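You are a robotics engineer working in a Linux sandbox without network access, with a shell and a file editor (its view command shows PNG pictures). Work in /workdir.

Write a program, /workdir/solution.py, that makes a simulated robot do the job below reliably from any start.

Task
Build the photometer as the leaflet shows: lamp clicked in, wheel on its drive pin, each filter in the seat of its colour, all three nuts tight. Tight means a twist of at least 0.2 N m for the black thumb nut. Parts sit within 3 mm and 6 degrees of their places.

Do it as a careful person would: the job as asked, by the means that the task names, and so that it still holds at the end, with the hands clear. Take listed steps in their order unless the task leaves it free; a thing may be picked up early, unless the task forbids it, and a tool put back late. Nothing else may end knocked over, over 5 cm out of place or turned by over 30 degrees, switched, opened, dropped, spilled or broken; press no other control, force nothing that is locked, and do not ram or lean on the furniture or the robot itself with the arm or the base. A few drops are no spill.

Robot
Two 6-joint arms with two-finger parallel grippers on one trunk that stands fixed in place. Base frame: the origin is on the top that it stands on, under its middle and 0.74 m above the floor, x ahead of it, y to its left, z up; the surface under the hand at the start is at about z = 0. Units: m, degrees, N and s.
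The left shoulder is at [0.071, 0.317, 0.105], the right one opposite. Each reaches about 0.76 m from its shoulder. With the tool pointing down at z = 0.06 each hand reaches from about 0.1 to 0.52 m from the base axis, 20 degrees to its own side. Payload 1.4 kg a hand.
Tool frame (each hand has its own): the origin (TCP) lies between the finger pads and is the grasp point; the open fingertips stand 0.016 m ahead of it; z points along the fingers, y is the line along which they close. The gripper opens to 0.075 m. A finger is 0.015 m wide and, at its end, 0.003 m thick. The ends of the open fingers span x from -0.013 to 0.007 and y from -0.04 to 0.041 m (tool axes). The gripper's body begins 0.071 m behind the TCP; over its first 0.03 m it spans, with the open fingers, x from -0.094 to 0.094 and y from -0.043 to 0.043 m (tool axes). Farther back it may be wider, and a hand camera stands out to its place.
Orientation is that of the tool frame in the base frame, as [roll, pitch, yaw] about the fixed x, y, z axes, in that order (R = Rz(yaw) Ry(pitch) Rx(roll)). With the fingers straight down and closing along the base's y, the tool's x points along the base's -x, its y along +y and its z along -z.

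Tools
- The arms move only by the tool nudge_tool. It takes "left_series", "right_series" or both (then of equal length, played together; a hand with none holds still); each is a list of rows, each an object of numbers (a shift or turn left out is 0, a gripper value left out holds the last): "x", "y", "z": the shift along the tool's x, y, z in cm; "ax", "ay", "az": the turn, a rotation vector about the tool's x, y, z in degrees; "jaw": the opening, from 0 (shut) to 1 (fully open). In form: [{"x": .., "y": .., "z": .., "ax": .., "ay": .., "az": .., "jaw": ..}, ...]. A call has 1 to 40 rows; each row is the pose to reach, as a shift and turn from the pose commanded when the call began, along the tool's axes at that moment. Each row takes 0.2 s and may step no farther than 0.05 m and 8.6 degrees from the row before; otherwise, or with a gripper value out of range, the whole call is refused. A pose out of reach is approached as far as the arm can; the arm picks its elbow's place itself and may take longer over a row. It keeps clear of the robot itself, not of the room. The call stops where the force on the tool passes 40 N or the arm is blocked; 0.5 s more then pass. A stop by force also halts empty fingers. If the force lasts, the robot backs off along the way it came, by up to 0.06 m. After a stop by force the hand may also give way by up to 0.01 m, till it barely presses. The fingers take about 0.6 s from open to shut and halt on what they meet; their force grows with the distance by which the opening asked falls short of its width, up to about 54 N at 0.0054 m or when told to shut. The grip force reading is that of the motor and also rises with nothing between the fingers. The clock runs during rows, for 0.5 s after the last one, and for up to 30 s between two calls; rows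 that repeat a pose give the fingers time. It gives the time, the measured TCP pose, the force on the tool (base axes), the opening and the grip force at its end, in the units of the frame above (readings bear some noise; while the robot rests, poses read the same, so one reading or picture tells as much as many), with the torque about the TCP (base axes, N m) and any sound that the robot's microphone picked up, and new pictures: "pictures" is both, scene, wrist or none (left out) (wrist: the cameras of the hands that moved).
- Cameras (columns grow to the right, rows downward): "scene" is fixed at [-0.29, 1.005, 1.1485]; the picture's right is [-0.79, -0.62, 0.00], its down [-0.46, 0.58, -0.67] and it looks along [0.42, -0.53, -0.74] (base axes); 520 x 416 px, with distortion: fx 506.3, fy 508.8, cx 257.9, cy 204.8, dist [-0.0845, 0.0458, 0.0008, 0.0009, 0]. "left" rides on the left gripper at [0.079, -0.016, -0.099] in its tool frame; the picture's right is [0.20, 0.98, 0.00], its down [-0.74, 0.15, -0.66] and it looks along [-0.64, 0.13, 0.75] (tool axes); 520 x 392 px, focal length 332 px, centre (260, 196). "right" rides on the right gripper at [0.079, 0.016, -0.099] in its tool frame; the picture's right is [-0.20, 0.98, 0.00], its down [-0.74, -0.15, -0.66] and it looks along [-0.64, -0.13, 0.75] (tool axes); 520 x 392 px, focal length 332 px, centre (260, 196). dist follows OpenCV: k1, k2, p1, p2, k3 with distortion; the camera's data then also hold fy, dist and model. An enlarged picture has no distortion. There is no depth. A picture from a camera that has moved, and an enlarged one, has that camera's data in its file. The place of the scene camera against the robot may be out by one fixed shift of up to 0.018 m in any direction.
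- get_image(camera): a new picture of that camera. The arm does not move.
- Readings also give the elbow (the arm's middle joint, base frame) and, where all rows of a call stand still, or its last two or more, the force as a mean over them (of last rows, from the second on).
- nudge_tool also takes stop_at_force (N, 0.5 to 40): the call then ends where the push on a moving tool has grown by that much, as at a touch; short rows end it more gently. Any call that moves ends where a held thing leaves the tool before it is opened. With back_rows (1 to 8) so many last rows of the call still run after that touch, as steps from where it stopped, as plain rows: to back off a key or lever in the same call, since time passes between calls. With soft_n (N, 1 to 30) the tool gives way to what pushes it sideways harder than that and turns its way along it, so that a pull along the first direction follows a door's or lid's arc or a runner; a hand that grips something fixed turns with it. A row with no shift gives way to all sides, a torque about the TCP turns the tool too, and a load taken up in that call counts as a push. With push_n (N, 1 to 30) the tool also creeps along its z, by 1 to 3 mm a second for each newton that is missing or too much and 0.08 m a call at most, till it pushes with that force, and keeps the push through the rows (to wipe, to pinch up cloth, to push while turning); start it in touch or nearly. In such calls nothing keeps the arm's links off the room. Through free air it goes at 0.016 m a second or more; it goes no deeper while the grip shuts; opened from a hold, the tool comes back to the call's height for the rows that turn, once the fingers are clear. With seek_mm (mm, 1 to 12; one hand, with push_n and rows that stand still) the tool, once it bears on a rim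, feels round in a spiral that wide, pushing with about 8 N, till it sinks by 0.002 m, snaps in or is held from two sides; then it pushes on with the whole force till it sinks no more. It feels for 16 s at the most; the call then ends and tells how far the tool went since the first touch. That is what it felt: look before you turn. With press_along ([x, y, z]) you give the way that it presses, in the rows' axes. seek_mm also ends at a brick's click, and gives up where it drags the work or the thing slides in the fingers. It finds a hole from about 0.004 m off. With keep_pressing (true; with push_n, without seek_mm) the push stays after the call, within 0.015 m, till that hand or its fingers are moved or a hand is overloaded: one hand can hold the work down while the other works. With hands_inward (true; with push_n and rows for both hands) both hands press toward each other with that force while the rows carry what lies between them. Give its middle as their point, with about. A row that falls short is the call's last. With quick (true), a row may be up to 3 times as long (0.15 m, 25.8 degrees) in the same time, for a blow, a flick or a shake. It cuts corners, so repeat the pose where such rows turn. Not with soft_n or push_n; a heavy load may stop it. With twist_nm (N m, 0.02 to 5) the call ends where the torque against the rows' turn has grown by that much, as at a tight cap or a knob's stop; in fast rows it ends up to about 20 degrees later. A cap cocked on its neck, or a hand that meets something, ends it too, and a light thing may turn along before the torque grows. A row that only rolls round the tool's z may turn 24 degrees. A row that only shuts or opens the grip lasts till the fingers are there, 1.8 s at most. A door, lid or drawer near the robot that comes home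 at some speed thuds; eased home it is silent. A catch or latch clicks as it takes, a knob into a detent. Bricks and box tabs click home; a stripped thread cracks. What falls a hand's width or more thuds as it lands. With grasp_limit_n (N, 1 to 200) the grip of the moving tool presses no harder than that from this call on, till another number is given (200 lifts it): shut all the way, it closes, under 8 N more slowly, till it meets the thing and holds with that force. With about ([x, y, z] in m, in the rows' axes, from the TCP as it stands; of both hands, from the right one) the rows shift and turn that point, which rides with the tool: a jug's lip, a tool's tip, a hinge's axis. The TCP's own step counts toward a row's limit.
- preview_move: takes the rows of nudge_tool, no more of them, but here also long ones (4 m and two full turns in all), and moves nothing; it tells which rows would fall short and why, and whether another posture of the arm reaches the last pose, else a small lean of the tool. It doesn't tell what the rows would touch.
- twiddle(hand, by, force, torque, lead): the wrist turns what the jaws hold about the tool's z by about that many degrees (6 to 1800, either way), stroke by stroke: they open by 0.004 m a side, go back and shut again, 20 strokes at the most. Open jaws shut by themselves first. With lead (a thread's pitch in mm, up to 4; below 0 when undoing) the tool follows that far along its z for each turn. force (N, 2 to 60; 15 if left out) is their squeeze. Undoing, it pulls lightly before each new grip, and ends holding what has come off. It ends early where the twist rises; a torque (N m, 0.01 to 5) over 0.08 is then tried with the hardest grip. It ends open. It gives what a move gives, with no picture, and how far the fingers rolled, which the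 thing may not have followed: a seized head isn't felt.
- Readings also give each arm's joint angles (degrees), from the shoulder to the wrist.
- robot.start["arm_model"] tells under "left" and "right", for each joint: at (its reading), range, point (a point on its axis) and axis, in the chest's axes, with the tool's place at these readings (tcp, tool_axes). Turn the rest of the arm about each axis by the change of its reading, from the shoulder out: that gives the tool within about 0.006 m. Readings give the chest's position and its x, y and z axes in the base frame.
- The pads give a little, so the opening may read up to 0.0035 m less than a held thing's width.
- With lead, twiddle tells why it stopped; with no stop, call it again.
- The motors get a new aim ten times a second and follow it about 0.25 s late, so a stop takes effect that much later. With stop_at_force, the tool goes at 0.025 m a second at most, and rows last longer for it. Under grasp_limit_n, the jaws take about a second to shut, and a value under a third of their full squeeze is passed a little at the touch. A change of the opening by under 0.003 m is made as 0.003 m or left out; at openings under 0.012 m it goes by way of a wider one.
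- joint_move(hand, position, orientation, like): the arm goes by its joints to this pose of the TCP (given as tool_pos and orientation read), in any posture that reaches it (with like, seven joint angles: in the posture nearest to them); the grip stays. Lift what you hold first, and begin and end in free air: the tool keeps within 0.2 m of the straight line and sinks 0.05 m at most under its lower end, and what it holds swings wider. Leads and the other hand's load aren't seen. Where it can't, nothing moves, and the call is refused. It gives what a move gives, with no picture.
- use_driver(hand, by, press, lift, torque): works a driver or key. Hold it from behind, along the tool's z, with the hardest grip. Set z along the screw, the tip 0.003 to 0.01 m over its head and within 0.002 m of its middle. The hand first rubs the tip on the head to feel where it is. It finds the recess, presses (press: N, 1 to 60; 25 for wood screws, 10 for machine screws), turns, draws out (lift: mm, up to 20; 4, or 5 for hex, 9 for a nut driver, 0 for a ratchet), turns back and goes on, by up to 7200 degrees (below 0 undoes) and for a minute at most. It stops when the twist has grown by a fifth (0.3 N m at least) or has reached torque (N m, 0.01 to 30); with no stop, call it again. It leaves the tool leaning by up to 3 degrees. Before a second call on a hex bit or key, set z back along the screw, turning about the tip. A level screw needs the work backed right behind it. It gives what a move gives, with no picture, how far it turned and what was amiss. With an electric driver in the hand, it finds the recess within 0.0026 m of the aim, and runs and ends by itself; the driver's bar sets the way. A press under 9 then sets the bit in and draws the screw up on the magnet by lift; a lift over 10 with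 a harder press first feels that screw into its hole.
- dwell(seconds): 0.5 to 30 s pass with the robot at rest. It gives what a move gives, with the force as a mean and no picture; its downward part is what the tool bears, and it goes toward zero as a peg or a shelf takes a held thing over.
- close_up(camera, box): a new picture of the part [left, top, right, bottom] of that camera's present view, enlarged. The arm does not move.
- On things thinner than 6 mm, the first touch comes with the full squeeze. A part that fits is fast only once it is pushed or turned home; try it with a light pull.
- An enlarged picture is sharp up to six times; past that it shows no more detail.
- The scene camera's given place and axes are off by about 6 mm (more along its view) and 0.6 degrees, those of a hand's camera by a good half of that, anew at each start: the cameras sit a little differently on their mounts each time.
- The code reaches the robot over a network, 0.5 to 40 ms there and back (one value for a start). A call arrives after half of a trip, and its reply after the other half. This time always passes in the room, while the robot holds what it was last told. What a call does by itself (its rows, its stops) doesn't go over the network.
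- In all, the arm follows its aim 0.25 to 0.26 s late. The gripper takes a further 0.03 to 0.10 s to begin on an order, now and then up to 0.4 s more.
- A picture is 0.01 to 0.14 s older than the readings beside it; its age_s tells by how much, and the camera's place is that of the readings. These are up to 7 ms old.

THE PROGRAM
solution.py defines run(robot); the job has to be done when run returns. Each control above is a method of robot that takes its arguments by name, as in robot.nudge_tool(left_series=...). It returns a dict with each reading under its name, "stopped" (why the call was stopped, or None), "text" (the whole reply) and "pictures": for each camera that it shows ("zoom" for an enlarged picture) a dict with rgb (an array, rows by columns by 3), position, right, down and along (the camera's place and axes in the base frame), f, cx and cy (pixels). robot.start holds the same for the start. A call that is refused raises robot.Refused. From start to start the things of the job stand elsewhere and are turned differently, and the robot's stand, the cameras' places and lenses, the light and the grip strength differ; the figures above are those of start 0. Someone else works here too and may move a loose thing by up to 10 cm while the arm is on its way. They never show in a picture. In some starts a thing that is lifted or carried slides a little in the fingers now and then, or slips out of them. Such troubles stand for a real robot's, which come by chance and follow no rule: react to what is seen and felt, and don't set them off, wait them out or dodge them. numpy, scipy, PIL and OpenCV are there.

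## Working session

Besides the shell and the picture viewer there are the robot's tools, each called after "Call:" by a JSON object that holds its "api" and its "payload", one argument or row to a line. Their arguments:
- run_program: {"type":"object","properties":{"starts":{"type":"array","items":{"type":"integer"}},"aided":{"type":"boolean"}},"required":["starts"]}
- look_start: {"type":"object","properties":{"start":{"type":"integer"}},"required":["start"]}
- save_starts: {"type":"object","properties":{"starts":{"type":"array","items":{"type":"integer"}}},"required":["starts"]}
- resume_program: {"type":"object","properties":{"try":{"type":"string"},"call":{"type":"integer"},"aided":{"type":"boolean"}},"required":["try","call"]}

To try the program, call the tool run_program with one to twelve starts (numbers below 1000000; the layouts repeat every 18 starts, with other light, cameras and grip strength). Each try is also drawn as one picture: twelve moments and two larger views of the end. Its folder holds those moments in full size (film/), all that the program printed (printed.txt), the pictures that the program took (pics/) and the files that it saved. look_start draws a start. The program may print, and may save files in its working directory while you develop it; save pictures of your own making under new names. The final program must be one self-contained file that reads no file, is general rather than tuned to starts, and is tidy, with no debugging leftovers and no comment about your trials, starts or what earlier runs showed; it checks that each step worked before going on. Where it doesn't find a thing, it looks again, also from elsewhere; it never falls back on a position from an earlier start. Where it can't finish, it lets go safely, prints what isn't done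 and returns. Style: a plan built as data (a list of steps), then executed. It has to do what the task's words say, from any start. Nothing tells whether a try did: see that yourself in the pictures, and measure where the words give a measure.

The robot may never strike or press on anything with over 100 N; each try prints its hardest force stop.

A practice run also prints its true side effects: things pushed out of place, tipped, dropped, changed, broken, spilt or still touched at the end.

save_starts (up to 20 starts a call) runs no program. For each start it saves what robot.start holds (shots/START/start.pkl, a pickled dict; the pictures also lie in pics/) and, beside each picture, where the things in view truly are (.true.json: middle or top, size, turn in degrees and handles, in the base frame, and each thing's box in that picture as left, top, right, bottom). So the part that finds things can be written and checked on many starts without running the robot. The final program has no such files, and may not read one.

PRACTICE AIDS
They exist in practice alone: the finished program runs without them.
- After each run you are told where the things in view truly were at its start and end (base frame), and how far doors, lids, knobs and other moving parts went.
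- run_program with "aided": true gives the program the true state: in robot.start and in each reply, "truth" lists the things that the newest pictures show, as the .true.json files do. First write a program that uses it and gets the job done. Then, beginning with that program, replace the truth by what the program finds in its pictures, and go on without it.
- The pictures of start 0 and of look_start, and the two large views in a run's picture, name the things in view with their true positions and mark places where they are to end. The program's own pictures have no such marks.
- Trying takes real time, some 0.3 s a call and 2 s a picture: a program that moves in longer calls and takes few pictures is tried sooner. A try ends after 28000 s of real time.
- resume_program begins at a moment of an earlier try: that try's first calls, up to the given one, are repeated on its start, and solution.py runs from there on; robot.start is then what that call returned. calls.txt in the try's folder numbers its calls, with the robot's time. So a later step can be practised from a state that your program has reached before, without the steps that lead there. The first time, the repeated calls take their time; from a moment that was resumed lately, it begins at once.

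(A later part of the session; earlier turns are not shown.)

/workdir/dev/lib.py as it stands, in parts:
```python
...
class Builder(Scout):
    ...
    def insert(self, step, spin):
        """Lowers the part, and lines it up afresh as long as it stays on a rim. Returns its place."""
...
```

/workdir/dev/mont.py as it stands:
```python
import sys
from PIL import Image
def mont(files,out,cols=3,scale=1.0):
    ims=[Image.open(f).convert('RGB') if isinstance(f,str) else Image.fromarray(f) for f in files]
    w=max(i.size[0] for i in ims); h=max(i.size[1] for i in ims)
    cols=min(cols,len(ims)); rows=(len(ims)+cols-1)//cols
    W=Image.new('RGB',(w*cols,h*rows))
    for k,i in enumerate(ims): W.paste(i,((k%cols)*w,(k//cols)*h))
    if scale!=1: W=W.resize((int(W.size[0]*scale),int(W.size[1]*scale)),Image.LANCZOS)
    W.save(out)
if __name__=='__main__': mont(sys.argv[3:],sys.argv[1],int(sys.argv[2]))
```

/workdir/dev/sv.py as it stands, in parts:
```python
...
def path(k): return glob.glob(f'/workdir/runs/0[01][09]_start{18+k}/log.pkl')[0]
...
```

Call:
{"api": "run_program", "payload": {
  "starts": [22,24,27,31]
}}

```text
start 22: the program ran to its end; ended at 1416 s after 969 calls; force stops 0; side effects: none; picture: runs/024_start22/film.png
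truly, at the start (base frame, m): filter wheel middle [0.46, 0.253, 0.01], turned -46.0 degrees; red colour filter middle [0.296, 0.24, 0.012], turned -90.0 degrees; orange colour filter middle [0.244, 0.29, 0.012], turned -90.0 degrees; yellow colour filter middle [0.296, 0.34, 0.012], turned -90.0 degrees; green colour filter middle [0.244, 0.19, 0.012], turned -90.0 degrees; teal colour filter middle [0.244, 0.34, 0.012], turned -90.0 degrees; blue colour filter middle [0.296, 0.19, 0.012], turned -90.0 degrees; purple colour filter middle [0.244, 0.24, 0.012], turned -90.0 degrees; white colour filter middle [0.296, 0.29, 0.012], turned -90.0 degrees; spacer tube middle [0.326, -0.353, 0.028], turned -86.0 degrees; blue vial bridge middle [0.591, -0.277, 0.012], turned -49.0 degrees; brown standard vial middle [0.473, -0.198, 0.027], turned 120.0 degrees; black sensor hood middle [0.216, 0.435, 0.031], turned -23.0 degrees; black thumb nut middle [0.267, -0.257, 0.012], turned -86.0 degrees; black thumb nut middle [0.271, -0.307, 0.012], turned -86.0 degrees; black thumb nut middle [0.274, -0.357, 0.012], turned -86.0 degrees
truly, at the end (base frame, m): filter wheel middle [0.336, 0.03, 0.066], turned -92.0 degrees; red colour filter middle [0.333, -0.018, 0.068], turned -92.0 degrees; orange colour filter middle [0.368, -0.006, 0.068], turned -153.0 degrees; yellow colour filter middle [0.383, 0.028, 0.068], turned -92.0 degrees; green colour filter middle [0.371, 0.062, 0.068], turned 118.0 degrees; teal colour filter middle [0.338, 0.078, 0.068], turned -69.0 degrees; blue colour filter middle [0.304, 0.065, 0.068], turned 71.0 degrees; purple colour filter middle [0.287, 0.032, 0.068], turned -143.0 degrees; white colour filter middle [0.3, -0.002, 0.068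], turned -53.0 degrees; spacer tube middle [0.401, -0.018, 0.056], turned 100.0 degrees; spacer tube middle [0.269, -0.017, 0.056], turned -37.0 degrees; blue vial bridge middle [0.335, -0.018, 0.092], turned -90.0 degrees; black sensor hood middle [0.336, -0.018, 0.119], turned -174.0 degrees; black thumb nut middle [0.335, 0.03, 0.084], turned -135.0 degrees; black thumb nut middle [0.401, -0.018, 0.096], turned -144.0 degrees; black thumb nut middle [0.269, -0.018, 0.096], turned -37.0 degrees
[14.0 call 620 see_guide<line_up<height<insert<attempt] Trying again: the base is not seen.
[18.0 call 904 lose<look_round<take<attempt] Trying again: the hood is not where it was.
The photometer is built.
t=1416 wall=2374 calls=969

start 24: the program ran to its end; ended at 418 s after 197 calls; force stops 0; side effects: none; picture: runs/024_start24/film.png
truly, at the start (base frame, m): white lamp diffuser middle [0.281, -0.053, 0.011], turned -118.0 degrees; filter wheel middle [0.449, 0.474, 0.01], turned -5.0 degrees; red colour filter middle [0.15, 0.489, 0.012], turned -117.0 degrees; orange colour filter middle [0.127, 0.558, 0.012], turned -117.0 degrees; yellow colour filter middle [0.196, 0.578, 0.012], turned -117.0 degrees; green colour filter middle [0.081, 0.469, 0.012], turned -117.0 degrees; teal colour filter middle [0.15, 0.602, 0.012], turned -117.0 degrees; blue colour filter middle [0.128, 0.445, 0.012], turned -117.0 degrees; purple colour filter middle [0.104, 0.513, 0.012], turned -117.0 degrees; white colour filter middle [0.173, 0.534, 0.012], turned -117.0 degrees; spacer tube middle [0.257, -0.097, 0.028], turned -118.0 degrees; spacer tube middle [0.233, -0.141, 0.028], turned -118.0 degrees; blue vial bridge middle [0.441, 0.105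, 0.012], turned -176.0 degrees; brown standard vial middle [0.082, 0.147, 0.027], turned 159.0 degrees; black sensor hood middle [0.364, 0.6, 0.031], turned -105.0 degrees; brass lamp plug middle [0.259, 0.016, 0.012], turned -118.0 degrees
truly, at the end (base frame, m): white lamp diffuser middle [0.281, -0.053, 0.011], turned -118.0 degrees; filter wheel middle [0.449, 0.474, 0.01], turned -5.0 degrees; red colour filter middle [0.15, 0.489, 0.012], turned -117.0 degrees; orange colour filter middle [0.127, 0.558, 0.012], turned -117.0 degrees; yellow colour filter middle [0.196, 0.578, 0.012], turned -117.0 degrees; green colour filter middle [0.081, 0.469, 0.012], turned -117.0 degrees; teal colour filter middle [0.15, 0.602, 0.012], turned -117.0 degrees; blue colour filter middle [0.128, 0.445, 0.012], turned -117.0 degrees; purple colour filter middle [0.104, 0.513, 0.012], turned -117.0 degrees; white colour filter middle [0.173, 0.534, 0.012], turned -117.0 degrees; spacer tube middle [0.257, -0.097, 0.028], turned -118.0 degrees; spacer tube middle [0.233, -0.141, 0.028], turned -118.0 degrees; blue vial bridge middle [0.441, 0.105, 0.012], turned -176.0 degrees; brown standard vial middle [0.082, 0.147, 0.027], turned 159.0 degrees; black sensor hood middle [0.364, 0.6, 0.031], turned -105.0 degrees; brass lamp plug middle [0.285, 0.232, 0.04], turned 113.0 degrees
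[1.0 call 126 choose<attempt] Trying again: neither hand can get at the diffuser.
[1.1 call 133 choose<attempt] Trying again: neither hand can get at the diffuser.
[1.2 call 140 choose<attempt] Trying again: neither hand can get at the diffuser.
[1.3 call 146 choose<attempt] Trying again: neither hand can get at the diffuser.
[1.4 call 152 choose<attempt] Trying again: neither hand can get at the diffuser.
[1.5 call 158 choose<attempt] Trying again: neither hand can get at the diffuser.
[1.6 call 164 choose<attempt] Trying again: neither hand can get at the diffuser.
[1.7 call 170 choose<attempt] Trying again: neither hand can get at the diffuser.
[1.8 call 176 choose<attempt] Trying again: neither hand can get at the diffuser.
[1.9 call 182 choose<attempt] Trying again: neither hand can get at the diffuser.
[1.10 call 189 choose<attempt] Trying again: neither hand can get at the diffuser.
[1.11 call 196 choose<attempt] Trying again: neither hand can get at the diffuser.
Stopped, because too many attempts have failed. Not put in: diffuser, wheel, thumb nut, red filter, orange filter, yellow filter, green filter, teal filter, blue filter, purple filter, white filter, spacer, spacer, bridge, thumb nut, thumb nut, vial, hood.
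t=418 wall=494 calls=197

start 27: the program ran to its end; ended at 1448 s after 918 calls; force stops 0; side effects: none; picture: runs/024_start27/film.png
truly, at the start (base frame, m): white lamp diffuser middle [0.302, -0.354, 0.011], turned -89.0 degrees; filter wheel middle [0.447, 0.248, 0.01], turned 90.0 degrees; red colour filter middle [0.273, 0.134, 0.012], turned -92.0 degrees; orange colour filter middle [0.223, 0.185, 0.012], turned -92.0 degrees; green colour filter middle [0.22, 0.085, 0.012], turned -92.0 degrees; blue colour filter middle [0.272, 0.084, 0.012], turned -92.0 degrees; purple colour filter middle [0.221, 0.135, 0.012], turned -92.0 degrees; white colour filter middle [0.275, 0.184, 0.012], turned -92.0 degrees; spacer tube middle [0.303, -0.404, 0.028], turned -89.0 degrees; spacer tube middle [0.304, -0.454, 0.028], turned -89.0 degrees; blue vial bridge middle [0.494, -0.376, 0.012], turned 125.0 degrees; black sensor hood middle [0.278, 0.366, 0.031], turned -164.0 degrees; brass lamp plug middle [0.249, -0.305, 0.012], turned -89.0 degrees; black thumb nut middle [0.25, -0.355, 0.012], turned -89.0 degrees; black thumb nut middle [0.251, -0.405, 0.012], turned -89.0 degrees; black thumb nut middle [0.252, -0.455, 0.012], turned -89.0 degrees
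truly, at the end (base frame, m): filter wheel middle [0.335, -0.07, 0.066], turned -92.0 degrees; orange colour filter middle [0.366, -0.105, 0.068], turned 168.0 degrees; yellow colour filter middle [0.382, -0.072, 0.068], turned -72.0 degrees; green colour filter middle [0.369, -0.038, 0.068], turned 96.0 degrees; teal colour filter middle [0.336, -0.022, 0.068], turned -122.0 degrees; blue colour filter middle [0.302, -0.035, 0.068], turned -122.0 degrees; purple colour filter middle [0.287, -0.068, 0.068], turned 68.0 degrees; white colour filter middle [0.299, -0.102, 0.068], turned -22.0 degrees; spacer tube middle [0.269, -0.117, 0.056], turned -35.0 degrees; spacer tube middle [0.401, -0.117, 0.056], turned -78.0 degrees; blue vial bridge middle [0.335, -0.118, 0.092], turned -91.0 degrees; brown standard vial middle [0.334, -0.118, 0.114], turned -141.0 degrees; black sensor hood middle [0.334, -0.118, 0.119], turned -25.0 degrees; black thumb nut middle [0.269, -0.118, 0.096], turned -55.0 degrees; black thumb nut middle [0.401, -0.118, 0.096], turned 5.0 degrees; black thumb nut middle [0.335, -0.07, 0.084], turned -8.0 degrees
[10.0 call 481 lose<look_closely<take<attempt] Trying again: the purple filter is not where it was.
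[18.0 call 839 lose<look_round<take<attempt] Trying again: the hood is not where it was.
[18.1 call 860 see_guide<line_up<hover<insert<attempt] Trying again: the bridge is not seen.
The photometer is built.
t=1448 wall=2440 calls=918

start 31: the program ran to its end; ended at 2307 s after 1489 calls; force stops 0; side effects: none; picture: runs/024_start31/film.png
truly, at the start (base frame, m): white lamp diffuser middle [0.206, 0.059, 0.011], turned -66.0 degrees; filter wheel middle [0.475, 0.738, 0.01], turned 97.0 degrees; red colour filter middle [0.323, 0.569, 0.012], turned -86.0 degrees; orange colour filter middle [0.268, 0.616, 0.012], turned -86.0 degrees; yellow colour filter middle [0.317, 0.669, 0.012], turned -86.0 degrees; green colour filter middle [0.274, 0.516, 0.012], turned -86.0 degrees; teal colour filter middle [0.265, 0.666, 0.012], turned -86.0 degrees; blue colour filter middle [0.326, 0.519, 0.012], turned -86.0 degrees; purple colour filter middle [0.271, 0.566, 0.012], turned -86.0 degrees; white colour filter middle [0.32, 0.619, 0.012], turned -86.0 degrees; spacer tube middle [0.227, 0.013, 0.028], turned -66.0 degrees; spacer tube middle [0.247, -0.032, 0.028], turned -66.0 degrees; blue vial bridge middle [0.49, 0.183, 0.012], turned -177.0 degrees; brown standard vial middle [0.516, -0.139, 0.027], turned 115.0 degrees; black sensor hood middle [0.124, 0.456, 0.031], turned 146.0 degrees; brass lamp plug middle [0.138, 0.083, 0.012], turned -66.0 degrees
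truly, at the end (base frame, m): filter wheel middle [0.335, 0.33, 0.066], turned -92.0 degrees; orange colour filter middle [0.367, 0.295, 0.068], turned -118.0 degrees; yellow colour filter middle [0.382, 0.329, 0.068], turned -98.0 degrees; green colour filter middle [0.369, 0.363, 0.068], turned -98.0 degrees; teal colour filter middle [0.336, 0.378, 0.068], turned -116.0 degrees; blue colour filter middle [0.302, 0.365, 0.068], turned -88.0 degrees; purple colour filter middle [0.287, 0.331, 0.068], turned -60.0 degrees; white colour filter middle [0.3, 0.298, 0.068], turned -98.0 degrees; spacer tube middle [0.269, 0.283, 0.056], turned -36.0 degrees; spacer tube middle [0.402, 0.282, 0.056], turned -32.0 degrees; blue vial bridge middle [0.335, 0.283, 0.092], turned -91.0 degrees; brown standard vial middle [0.335, 0.283, 0.114], turned 155.0 degrees; black sensor hood middle [0.295, 0.109, 0.031], turned -2.0 degrees; black thumb nut middle [0.335, 0.33, 0.084], turned 23.0 degrees; black thumb nut middle [0.269, 0.282, 0.096], turned -15.0 degrees; black thumb nut middle [0.401, 0.282, 0.096], turned -16.0 degrees
[2.1 call 177 play<run<convey<set_down<attempt] Trying again: the wheel slipped out.
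[14.0 call 708 insert<attempt] Trying again: the bridge does not go in.
[14.1 call 762 see_guide<line_up<height<insert<attempt] Trying again: the base is not seen.
[14.2 call 795 see_guide<line_up<hover<insert<attempt] Trying again: the base is not seen.
[18.0 call 1136 see_guide<line_up<height<insert<attempt] Trying again: the bridge is not seen.
[18.1 call 1173 see_guide<line_up<height<insert<attempt] Trying again: the bridge is not seen.
[18.2 call 1189 lose<look_round<take<attempt] Trying again: the hood is not where it was.
[18.3 call 1219 see_guide<line_up<height<insert<attempt] Trying again: the bridge is not seen.
[18.4 call 1235 lose<look_round<take<attempt] Trying again: the hood is not where it was.
[18.5 call 1265 see_guide<line_up<height<insert<attempt] Trying again: the bridge is not seen.
[18.6 call 1301 see_guide<line_up<height<insert<attempt] Trying again: the bridge is not seen.
[18.7 call 1338 see_guide<line_up<height<insert<attempt] Trying again: the bridge is not seen.
[18.8 call 1373 see_guide<line_up<height<insert<attempt] Trying again: the bridge is not seen.
[18.9 call 1408 see_guide<line_up<height<insert<attempt] Trying again: the bridge is not seen.
[18.10 call 1445 see_guide<line_up<height<insert<attempt] Trying again: the bridge is not seen.
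[18.11 call 1481 see_guide<line_up<height<insert<attempt] Trying again: the bridge is not seen.
Stopped, because too many attempts have failed. Not put in: hood.
t=2307 wall=3681 calls=1489
```

View /workdir/runs/024_start22/film.png

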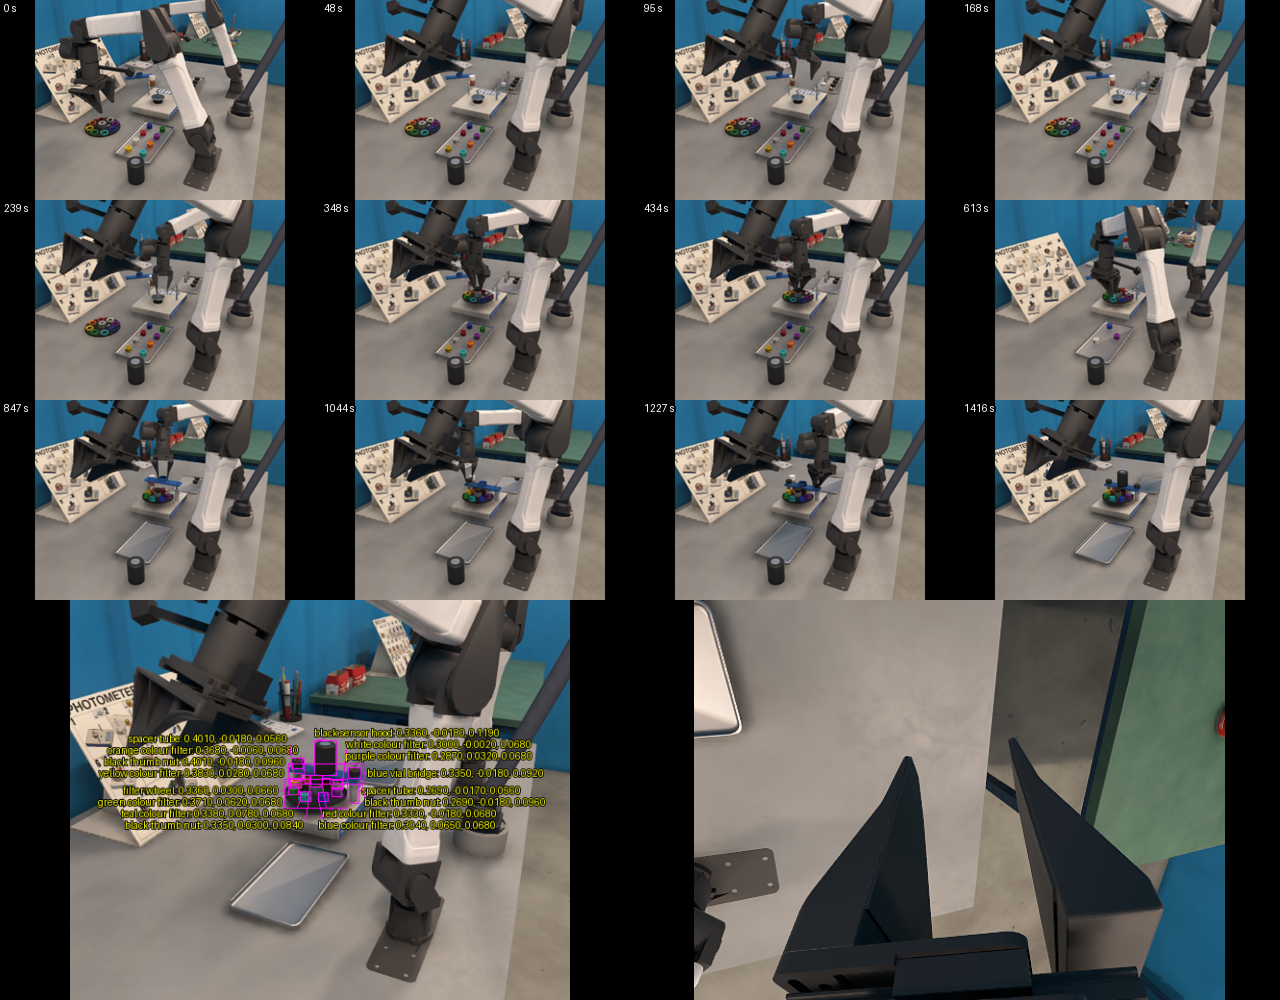

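```bash
cd /workdir/runs; cat > ../dev/st.py <<'E'
import sys,re,collections,numpy as np,glob
Q=collections.defaultdict(list)
for d in sys.argv[1:]:
  for f in glob.glob(f'/workdir/runs/{d}*/log.txt'):
    step=None;line=f.split('/')[-2];n=0
    for l in open(f):
        if l.startswith('STEP'): 
            if step is not None: line+=f' {i}:{n}'
            i=l.split()[1];step=' '.join(l.split()[3:]).split()[-1];n=0
        if 'lower<' in l and 'stop_at' in l and not prev: n+=1
        if l.startswith('#'): prev='lower<' in l
        m=re.match(r'\s+fit\d+ (\w+) (.+?) q([-\d.]+) n(\d+)',l)
        if m and step: Q[step,m[1],m[2].split()[-1]].append((float(m[3]),int(m[4])))
    print(line+f' {i}:{n}')
for k,v in Q.items():
    if k[1]=='measure' and k[2]!=k[0]: continue
    v=np.array(v);print(*k,len(v),'q',np.percentile(v[:,0],[0,10,50]).round(2),'n',np.percentile(v[:,1],[0,50]).astype(int))
E
python3 ../dev/st.py 024
```

```text
024_start24 0:1 1:0 1:0 1:0 1:0 1:0 1:0 1:0 1:0 1:0 1:0 1:0 1:0
024_start22 0:1 1:1 2:1 3:1 4:1 5:1 6:1 7:1 8:1 9:1 10:1 11:1 12:3 13:1 14:1 14:3 15:2 16:2 17:2 18:0 18:3
024_start27 0:1 1:1 2:1 3:1 4:1 5:1 6:1 7:1 8:1 9:1 10:0 10:1 11:1 12:1 13:1 14:2 15:1 16:1 17:1 18:0 18:0 18:3
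024_start31 0:1 1:2 2:0 2:0 2:0 2:2 3:2 4:1 5:1 6:1 7:1 8:1 9:1 10:1 11:1 12:1 13:1 14:4 14:3 14:1 14:4 15:2 16:1 17:0 17:4 18:1 18:2 18:1 18:1 18:1 18:1 18:2 18:2 18:2 18:2 18:2 18:3
plug measure plug 12 q [0.91 0.91 0.94] n [103 103]
plug line_up plug 12 q [0.91 0.91 0.94] n [65 65]
plug see_guide base 16 q [0.79 0.8  0.84] n [291 328]
plug check plug 4 q [0.9  0.91 0.94] n [86 95]
diffuser measure diffuser 9 q [0.86 0.86 0.94] n [100 102]
diffuser line_up diffuser 12 q [0.85 0.87 0.92] n [50 67]
diffuser see_guide base 15 q [0.79 0.8  0.85] n [250 315]
diffuser check diffuser 3 q [0.81 0.82 0.88] n [ 92 100]
wheel measure wheel 15 q [0.84 0.86 0.92] n [464 877]
wheel line_up wheel 9 q [0.82 0.83 0.88] n [859 893]
wheel see_guide base 12 q [0.73 0.78 0.86] n [ 90 175]
wheel check wheel 3 q [0.84 0.85 0.9 ] n [897 909]
nut measure nut 30 q [0.77 0.82 0.88] n [114 117]
nut line_up nut 86 q [0.71 0.74 0.84] n [ 99 101]
nut see_guide wheel 32 q [0.83 0.85 0.9 ] n [824 907]
nut check nut 9 q [0.75 0.77 0.82] n [118 118]
filter measure filter 111 q [0.07 0.87 0.94] n [100 120]
filter line_up filter 72 q [0.75 0.8  0.86] n [62 80]
filter see_guide wheel 96 q [0.75 0.8  0.87] n [321 604]
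filter check filter 24 q [0.9  0.92 0.94] n [94 96]
spacer measure spacer 19 q [0.7  0.73 0.8 ] n [123 127]
spacer line_up spacer 24 q [0.67 0.7  0.82] n [42 82]
spacer see_guide base 30 q [0.81 0.83 0.9 ] n [124 219]
spacer check spacer 6 q [0.8  0.8  0.85] n [ 92 107]
bridge measure bridge 21 q [0.82 0.86 0.92] n [225 285]
bridge line_up bridge 43 q [0.75 0.77 0.84] n [175 224]
bridge see_guide base 46 q [0.77 0.88 0.96] n [  9 205]
bridge check bridge 3 q [0.79 0.79 0.81] n [216 264]
nut see_guide base 63 q [0.85 0.89 0.97] n [25 66]
vial measure vial 12 q [0.62 0.64 0.78] n [122 147]
vial line_up vial 18 q [0.56 0.68 0.72] n [ 68 112]
vial see_guide bridge 21 q [0.81 0.82 0.87] n [110 233]
vial check vial 3 q [0.78 0.79 0.84] n [104 104]
hood measure hood 43 q [0.82 0.91 0.95] n [192 213]
hood line_up hood 46 q [0.78 0.8  0.92] n [190 214]
hood see_guide bridge 48 q [0.   0.   0.85] n [ 0 76]
hood check hood 2 q [0.91 0.91 0.91] n [202 204]
```

```bash
cd /workdir/runs; sed -n '/^STEP 14 0/,/^STEP 14 1/p' 024_start31/log.txt | grep -v 'settle\|measure' | cut -c1-175 | sed -n '8,62p'
```

```text
#655 904s l run<convey 24 p[335.5 283.7 139.3] F[ 3.5 -0.3  0.3] T[0.03, 0.01, -0.05] o35.6 
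#656 905s l run<move 2 p[336.4 283.4 141. ] F[-0.5 -1.7 -1.4] T[-0.01, 0.07, -0.05] o35.6 
  fit241 line_up bridge q0.83 n192 at[339.1 287.7 111. ] d[-1.1  0.5 -3.   2.8 -0.3 -1. ]
  fit242 see_guide base q0.99 n225 at[339.8 306.1   0.1] d[-0.3  0.5  0.1  0.4  0.1  0.1]
#659 907s l run<move 2 p[333.7 282.5 137.7] F[ 3.8 -0.4  0.8] T[-0.05, 0.05, -0.05] o35.6 
#660 908s l run<move 2 p[335.6 283.2 138.1] F[ 2.6 -0.6 -0.3] T[-0.06, 0.03, -0.02] o35.6 
  fit243 line_up bridge q0.85 n193 at[340.1 287.5 108.6] d[-0.2  0.   0.2  0.2  0.2 -0.1]
  fit244 see_guide base q0.98 n240 at[340.3 304.9   0. ] d[ 0.2 -0.7  0.   0.6  0.  -0.1]
#663 909s l run<move 2 p[335.  282.8 134.8] F[ 4.7 -0.6  0.9] T[-0.02, 0.05, -0.06] o35.6 
#664 910s l run<move 2 p[334.5 282.8 132.6] F[5.2 0.5 1.1] T[-0.01, 0.0, -0.01] o35.6 
#665 912s l lower<insert 8 p[332.7 284.7 117.6] F[-4.5 -0.2 -0.7] T[0.04, -0.19, 0.04] o35.6 {'stop_at_force': 16} stopped in row 8 (left hand): the force on the tool changed 
  fit245 line_up bridge q0.85 n175 at[337.4 288.7  89.2] d[-0.1 -0.6  1.1 -2.3  2.8 -0.7]
  fit246 see_guide base q0.99 n258 at[340.1 305.5  -0.3] d[-0.  -0.1 -0.3  0.2 -0.1 -0. ]
#668 914s l run<move 6 p[338.7 280.8 140.9] F[-4.8  1.7 -3. ] T[-0.06, -0.02, -0.01] o35.6 
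  fit247 line_up bridge q0.84 n176 at[340.7 285.6 112.9] d[-0.7  0.2  0.7  0.6 -0.2 -0.2]
  fit248 see_guide base q0.99 n242 at[339.  304.9  -0.4] d[-1.1 -0.7 -0.4  0.3  0.2 -0.2]
#671 915s l run<move 2 p[333.2 282.4 135.5] F[4.8 0.  0.1] T[-0.03, 0.07, -0.06] o35.6 
#672 916s l run<move 2 p[335.8 282.  136. ] F[-1.2  1.  -2.3] T[-0.05, 0.05, 0.01] o35.6 
  fit249 line_up bridge q0.86 n176 at[337.9 287.3 108.2] d[-0.2  0.1  0.2  0.2  0.  -0.1]
  fit250 see_guide base q0.99 n254 at[340.4 304.5   0.1] d[ 0.3 -1.1  0.1  0.5  0.1 -0.3]
#675 917s l run<move 2 p[335.5 281.3 134.5] F[4.1 0.2 4.7] T[-0.03, 0.27, 0.04] o35.6 
#676 918s l run<move 2 p[334.5 281.6 132.3] F[ 3.6 -0.6  6.6] T[0.02, 0.39, 0.01] o35.6 
#677 919s l run<move 2 p[334.7 281.4 131.5] F[ 0.4 -0.2  6.7] T[-0.02, 0.38, 0.06] o35.6 
#678 920s l run<move 2 p[335.5 282.2 130.2] F[-0.2 -0.9  3.4] T[0.03, 0.33, 0.06] o35.6 
#679 921s l lower<insert 7 p[335.7 281.9 127.1] F[-5.1  1.   0.7] T[0.0, -0.18, -0.04] o35.6 {'stop_at_force': 16} stopped in row 4 (left hand): the force on the tool changed 
  fit251 line_up bridge q0.84 n195 at[338.6 287.8  98.1] d[ 0.3  0.6 -1.3  3.4 -3.3  0.7]
  fit252 see_guide base q0.99 n246 at[339.8 305.7  -0.3] d[-0.3  0.1 -0.3  0.3  0.   0.1]
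#682 922s l run<move 4 p[335.9 283.4 140.2] F[-0.5 -0.7 -2.9] T[0.0, -0.05, 0.0] o35.6 
  fit253 line_up bridge q0.79 n195 at[340.4 287.8 111.3] d[ 0.1 -0.  -0.1 -0.1 -0.1  0. ]
  fit254 see_guide base q0.98 n234 at[340.3 305.4   0. ] d[ 0.1 -0.2  0.   0.8 -0.   0.1]
#685 924s l run<move 2 p[331.5 283.7 138.6] F[ 4.6 -1.   0.9] T[0.01, 0.02, 0.01] o35.6 
#686 925s l run<move 2 p[334.5 283.7 137. ] F[ 0.7 -0.1 -0.3] T[0.06, 0.04, 0.04] o35.6 
  fit255 line_up bridge q0.82 n195 at[339.3 287.8 108.3] d[-0.1  0.1  0.1  0.1 -0.  -0. ]
  fit256 see_guide base q0.99 n216 at[340.2 305.   -0.6] d[ 0.1 -0.6 -0.6  0.8 -0.   0.2]
#689 926s l run<move 2 p[335.1 282.9 132.6] F[ 3.7 -0.5  1.9] T[0.0, 0.05, 0.06] o35.6 
#690 927s l run<move 2 p[335.5 282.1 131.1] F[3.  0.  1.6] T[0.02, 0.03, -0.07] o35.6 
#691 928s l run<move 2 p[334.2 282.5 131. ] F[4.4 0.1 1.3] T[0.01, 0.06, -0.07] o35.6 
#692 930s l lower<insert 8 p[332.6 283.8 117. ] F[-4.   1.7 -0.2] T[0.05, -0.2, -0.03] o35.6 {'stop_at_force': 16} stopped in row 8 (left hand): the force on the tool changed 
  fit257 line_up bridge q0.87 n176 at[337.7 287.8  89.3] d[-0.2 -0.5  1.  -2.4  2.2 -0.8]
  fit258 see_guide base q0.99 n246 at[340.5 305.   -0.3] d[ 0.3 -0.6 -0.3  0.3 -0.1 -0.1]
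#695 932s l run<move 6 p[337.4 280.9 141.2] F[-4.4  1.7 -1.9] T[-0.09, 0.02, -0.05] o35.6 
  fit259 line_up bridge q0.86 n176 at[340.3 285.4 113.4] d[-0.2  0.1  0.1  0.1 -0.1 -0.1]
  fit260 see_guide base q0.99 n234 at[339.8 304.7  -0.1] d[-0.3 -0.9 -0.1  0.5  0.2 -0.2]
#698 933s l run<move 2 p[334.2 281.4 135.3] F[ 5.7 -0.1  0.3] T[0.01, 0.06, -0.02] o35.6 
#699 934s l run<move 2 p[336.  281.8 135.6] F[ 4.1 -0.8  1.4] T[-0.04, 0.07, -0.05] o35.6 
  fit261 line_up bridge q0.84 n176 at[339.  286.8 107.9] d[-0.1  0.   0.1  0.1 -0.1 -0. ]
  fit262 see_guide base q0.98 n246 at[340.3 304.5  -0. ] d[ 0.2 -1.1 -0.   0.6  0.1 -0.2]
#702 935s l run<move 2 p[336.1 281.3 132.9] F[ 3.3 -1.5  1.6] T[-0.07, 0.08, -0.03] o35.6 
#703 936s l run<move 2 p[332.8 282.2 132.1] F[ 2.9 -0.6  5.5] T[-0.03, 0.26, -0.02] o35.6 
#704 937s l run<move 2 p[333.  282.5 131.8] F[ 1.4 -0.3  6. ] T[0.01, 0.39, 0.02] o35.6 
#705 938s l run<move 2 p[336.2 282.6 129.3] F[-4.9  1.  -1.9] T[-0.02, -0.03, -0.04] o35.6 
#706 939s l lower<insert 7 p[335.1 283.3 120.2] F[-4.7  1.1  0.6] T[-0.05, -0.22, -0.01] o35.6 {'stop_at_force': 16} stopped in row 6 (left hand): the force on the tool change
  fit263 line_up bridge q0.87 n176 at[338.4 288.   92.7] d[ 0.  -0.5  0.2 -0.3  1.1  0.3]
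  fit264 see_guide base q0.98 n244 at[340.2 304.9  -0.3] d[ 0.1 -0.7 -0.3  0.3  0.2 -0.1]
!! 14 0 Trouble('the bridge does not go in') insert<attempt
```

```bash
cd /workdir/runs; for s in 22 27; do sed -n '/^STEP 18 0/,/^STEP 18 1/p' 024_start$s/log.txt | cut -c1-175 | grep 'fit\|!!'; done;  sed -n '/^STEP 18 0/,/^STEP 18 1/p' 024_start31/log.txt | cut -c1-175 | grep 'fit\|!!\|lower'; sed -n '/^STEP 18 2/,/^STEP 18 3/p' 024_start31/log.txt | cut -c1-175 | grep 'fit\|!!\|lower'
```

```text
  fit320 measure hood q0.95 n209 at[215.2 435.9   3.5] d[ 3.5  0.6  0.9  0.8 -0.5  0. ]
!! 18 0 Trouble('the hood is not where it was') lose<look_round<take<attempt
  fit293 measure hood q0.95 n194 at[265.7 379.2   4.6] d[-0.6 -2.1  2.   1.  -0.8  0. ]
!! 18 0 Trouble('the hood is not where it was') lose<look_round<take<attempt
  fit382 measure hood q0.98 n205 at[125.5 464.6   0.9] d[-2.2  1.2  0.5  0.8  0.5 -0. ]
  fit383 measure hood q0.98 n207 at[125.6 464.4   1.1] d[ 0.1 -0.2  0.1  0.7  0.5  0. ]
  fit384 measure hood q0.96 n222 at[126.  464.2   1.1] d[ 0.4 -0.2 -0.   0.6  0.4  0. ]
  fit385 line_up hood q0.91 n215 at[337.7 289.2 154. ] d[ 0.1  0.5 -0.1  0.5  0.2 -0. ]
  fit386 see_guide bridge q0.85 n82 at[338.5 286.5  81.7] d[-0.2 -1.   1.7  0.  -0.1 -0.1]
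  fit387 line_up hood q0.90 n215 at[339.3 286.4 151. ] d[ 0. -0. -0.  0. -0.  0.]
  fit388 see_guide bridge q0.85 n88 at[338.7 287.1  81.1] d[ 0.1 -0.4  1.1  0.  -0.  -0.1]
#1134 1685s l lower<insert 16 p[332.2 281.2 145.6] F[2.3 0.3 3.9] T[0.04, -0.01, 0.02] o44.8 {'stop_at_force': 16}
  fit389 line_up hood q0.92 n215 at[338.9 286.2  88.8] d[-0.1  0.1  0.3  0.1  0.1 -0. ]
  fit390 see_guide bridge q0.00 n0 at[338.7 287.5  80. ] d[0. 0. 0. 0. 0. 0.]
!! 18 0 Trouble('the bridge is not seen') see_guide<line_up<height<insert<attempt
#1177 1770s l lower<set_down 3 p[382.4 108.7  57.9] F[ 3.6 -1.8  8.4] T[0.1, 0.17, 0.08] o44.8 {'stop_at_force': 16}
  fit400 measure hood q0.98 n202 at[390.7 108.2   1. ] d[-1.  -1.9 -0.1 -0.7 -0.4 -0. ]
!! 18 2 Trouble('the hood is not where it was') lose<look_round<take<attempt
```

```bash
cd /workdir/runs; python3 -c "
import sys;sys.path.insert(0,'/workdir/dev')
from mont import mont
mont(['024_start31/ov/%d.jpg'%i for i in (243,244,245,246,389,388,390)]+['024_start22/ov/320.jpg'],'/workdir/v/a.png',2,0.75)"; grep -n 'see_guide.* n[0-9] \|see_guide.* n[12][0-9] ' 024_start*/log.txt | cut -c1-120 | head -20
```

```text
024_start22/log.txt:620:  fit231 see_guide base q0.95 n24 at[329.1  -1.7  -0.7] d[-2.2  0.2 -0.7 -0.1  0.2  0.2]
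024_start22/log.txt:693:  fit255 see_guide base q0.89 n29 at[331.1  -1.4   0.4] d[-0.3  0.6  0.4 -0.   0.1  0. ]
024_start22/log.txt:698:  fit257 see_guide base q0.90 n25 at[330.5  -1.9  -0.2] d[-0.9  0.  -0.2 -0.  -0.1  0.1]
024_start22/log.txt:711:  fit263 see_guide base q0.88 n26 at[331.3  -2.   -0. ] d[-0.  -0.1 -0.  -0.  -0.   0. ]
024_start22/log.txt:713:  fit265 see_guide base q0.88 n26 at[331.3  -2.1  -0. ] d[-0.  -0.1 -0.  -0.  -0.   0. ]
024_start22/log.txt:763:  fit274 see_guide base q0.90 n29 at[331.   -2.4   0.5] d[-0.3 -0.4  0.5 -0.  -0.   0. ]
024_start27/log.txt:868:  fit298 see_guide bridge q0.83 n17 at[ 342.5 -110.1   80.1] d[ 1.1 -1.8  0.1  0.   0.1 -1.1]
024_start27/log.txt:922:  fit314 see_guide bridge q0.97 n28 at[ 341.5 -107.3   79.8] d[ 0.1  1.  -0.2  0.  -0.  -0.2]
024_start31/log.txt:762:  fit279 see_guide base q0.95 n24 at[339.3 305.4  -1.2] d[-0.8 -0.2 -1.2 -0.1 -0.2 -0.2]
024_start31/log.txt:792:  fit284 see_guide base q0.94 n9 at[339.8 305.6  -0.3] d[-0.4  0.  -0.3 -0.   0.  -0. ]
024_start31/log.txt:989:  fit347 see_guide base q0.87 n26 at[339.5 302.8   0.5] d[-0.7 -2.8  0.5  0.6  0.1 -0.7]
024_start31/log.txt:1130:  fit390 see_guide bridge q0.00 n0 at[338.7 287.5  80. ] d[0. 0. 0. 0. 0. 0.]
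024_start31/log.txt:1165:  fit399 see_guide bridge q0.00 n0 at[338.7 287.5  80. ] d[0. 0. 0. 0. 0. 0.]
024_start31/log.txt:1207:  fit409 see_guide bridge q0.00 n0 at[338.7 287.5  80. ] d[0. 0. 0. 0. 0. 0.]
024_start31/log.txt:1248:  fit419 see_guide bridge q0.94 n8 at[338.7 288.3  80.2] d[-0.   0.8  0.2  0.  -0.  -0. ]
024_start31/log.txt:1282:  fit428 see_guide bridge q0.00 n0 at[338.7 287.5  80. ] d[0. 0. 0. 0. 0. 0.]
024_start31/log.txt:1317:  fit437 see_guide bridge q0.00 n0 at[338.7 287.5  80. ] d[0. 0. 0. 0. 0. 0.]
024_start31/log.txt:1349:  fit446 see_guide bridge q0.00 n0 at[338.7 287.5  80. ] d[0. 0. 0. 0. 0. 0.]
024_start31/log.txt:1382:  fit455 see_guide bridge q0.00 n0 at[338.7 287.5  80. ] d[0. 0. 0. 0. 0. 0.]
024_start31/log.txt:1415:  fit464 see_guide bridge q0.00 n0 at[338.7 287.5  80. ] d[0. 0. 0. 0. 0. 0.]
```

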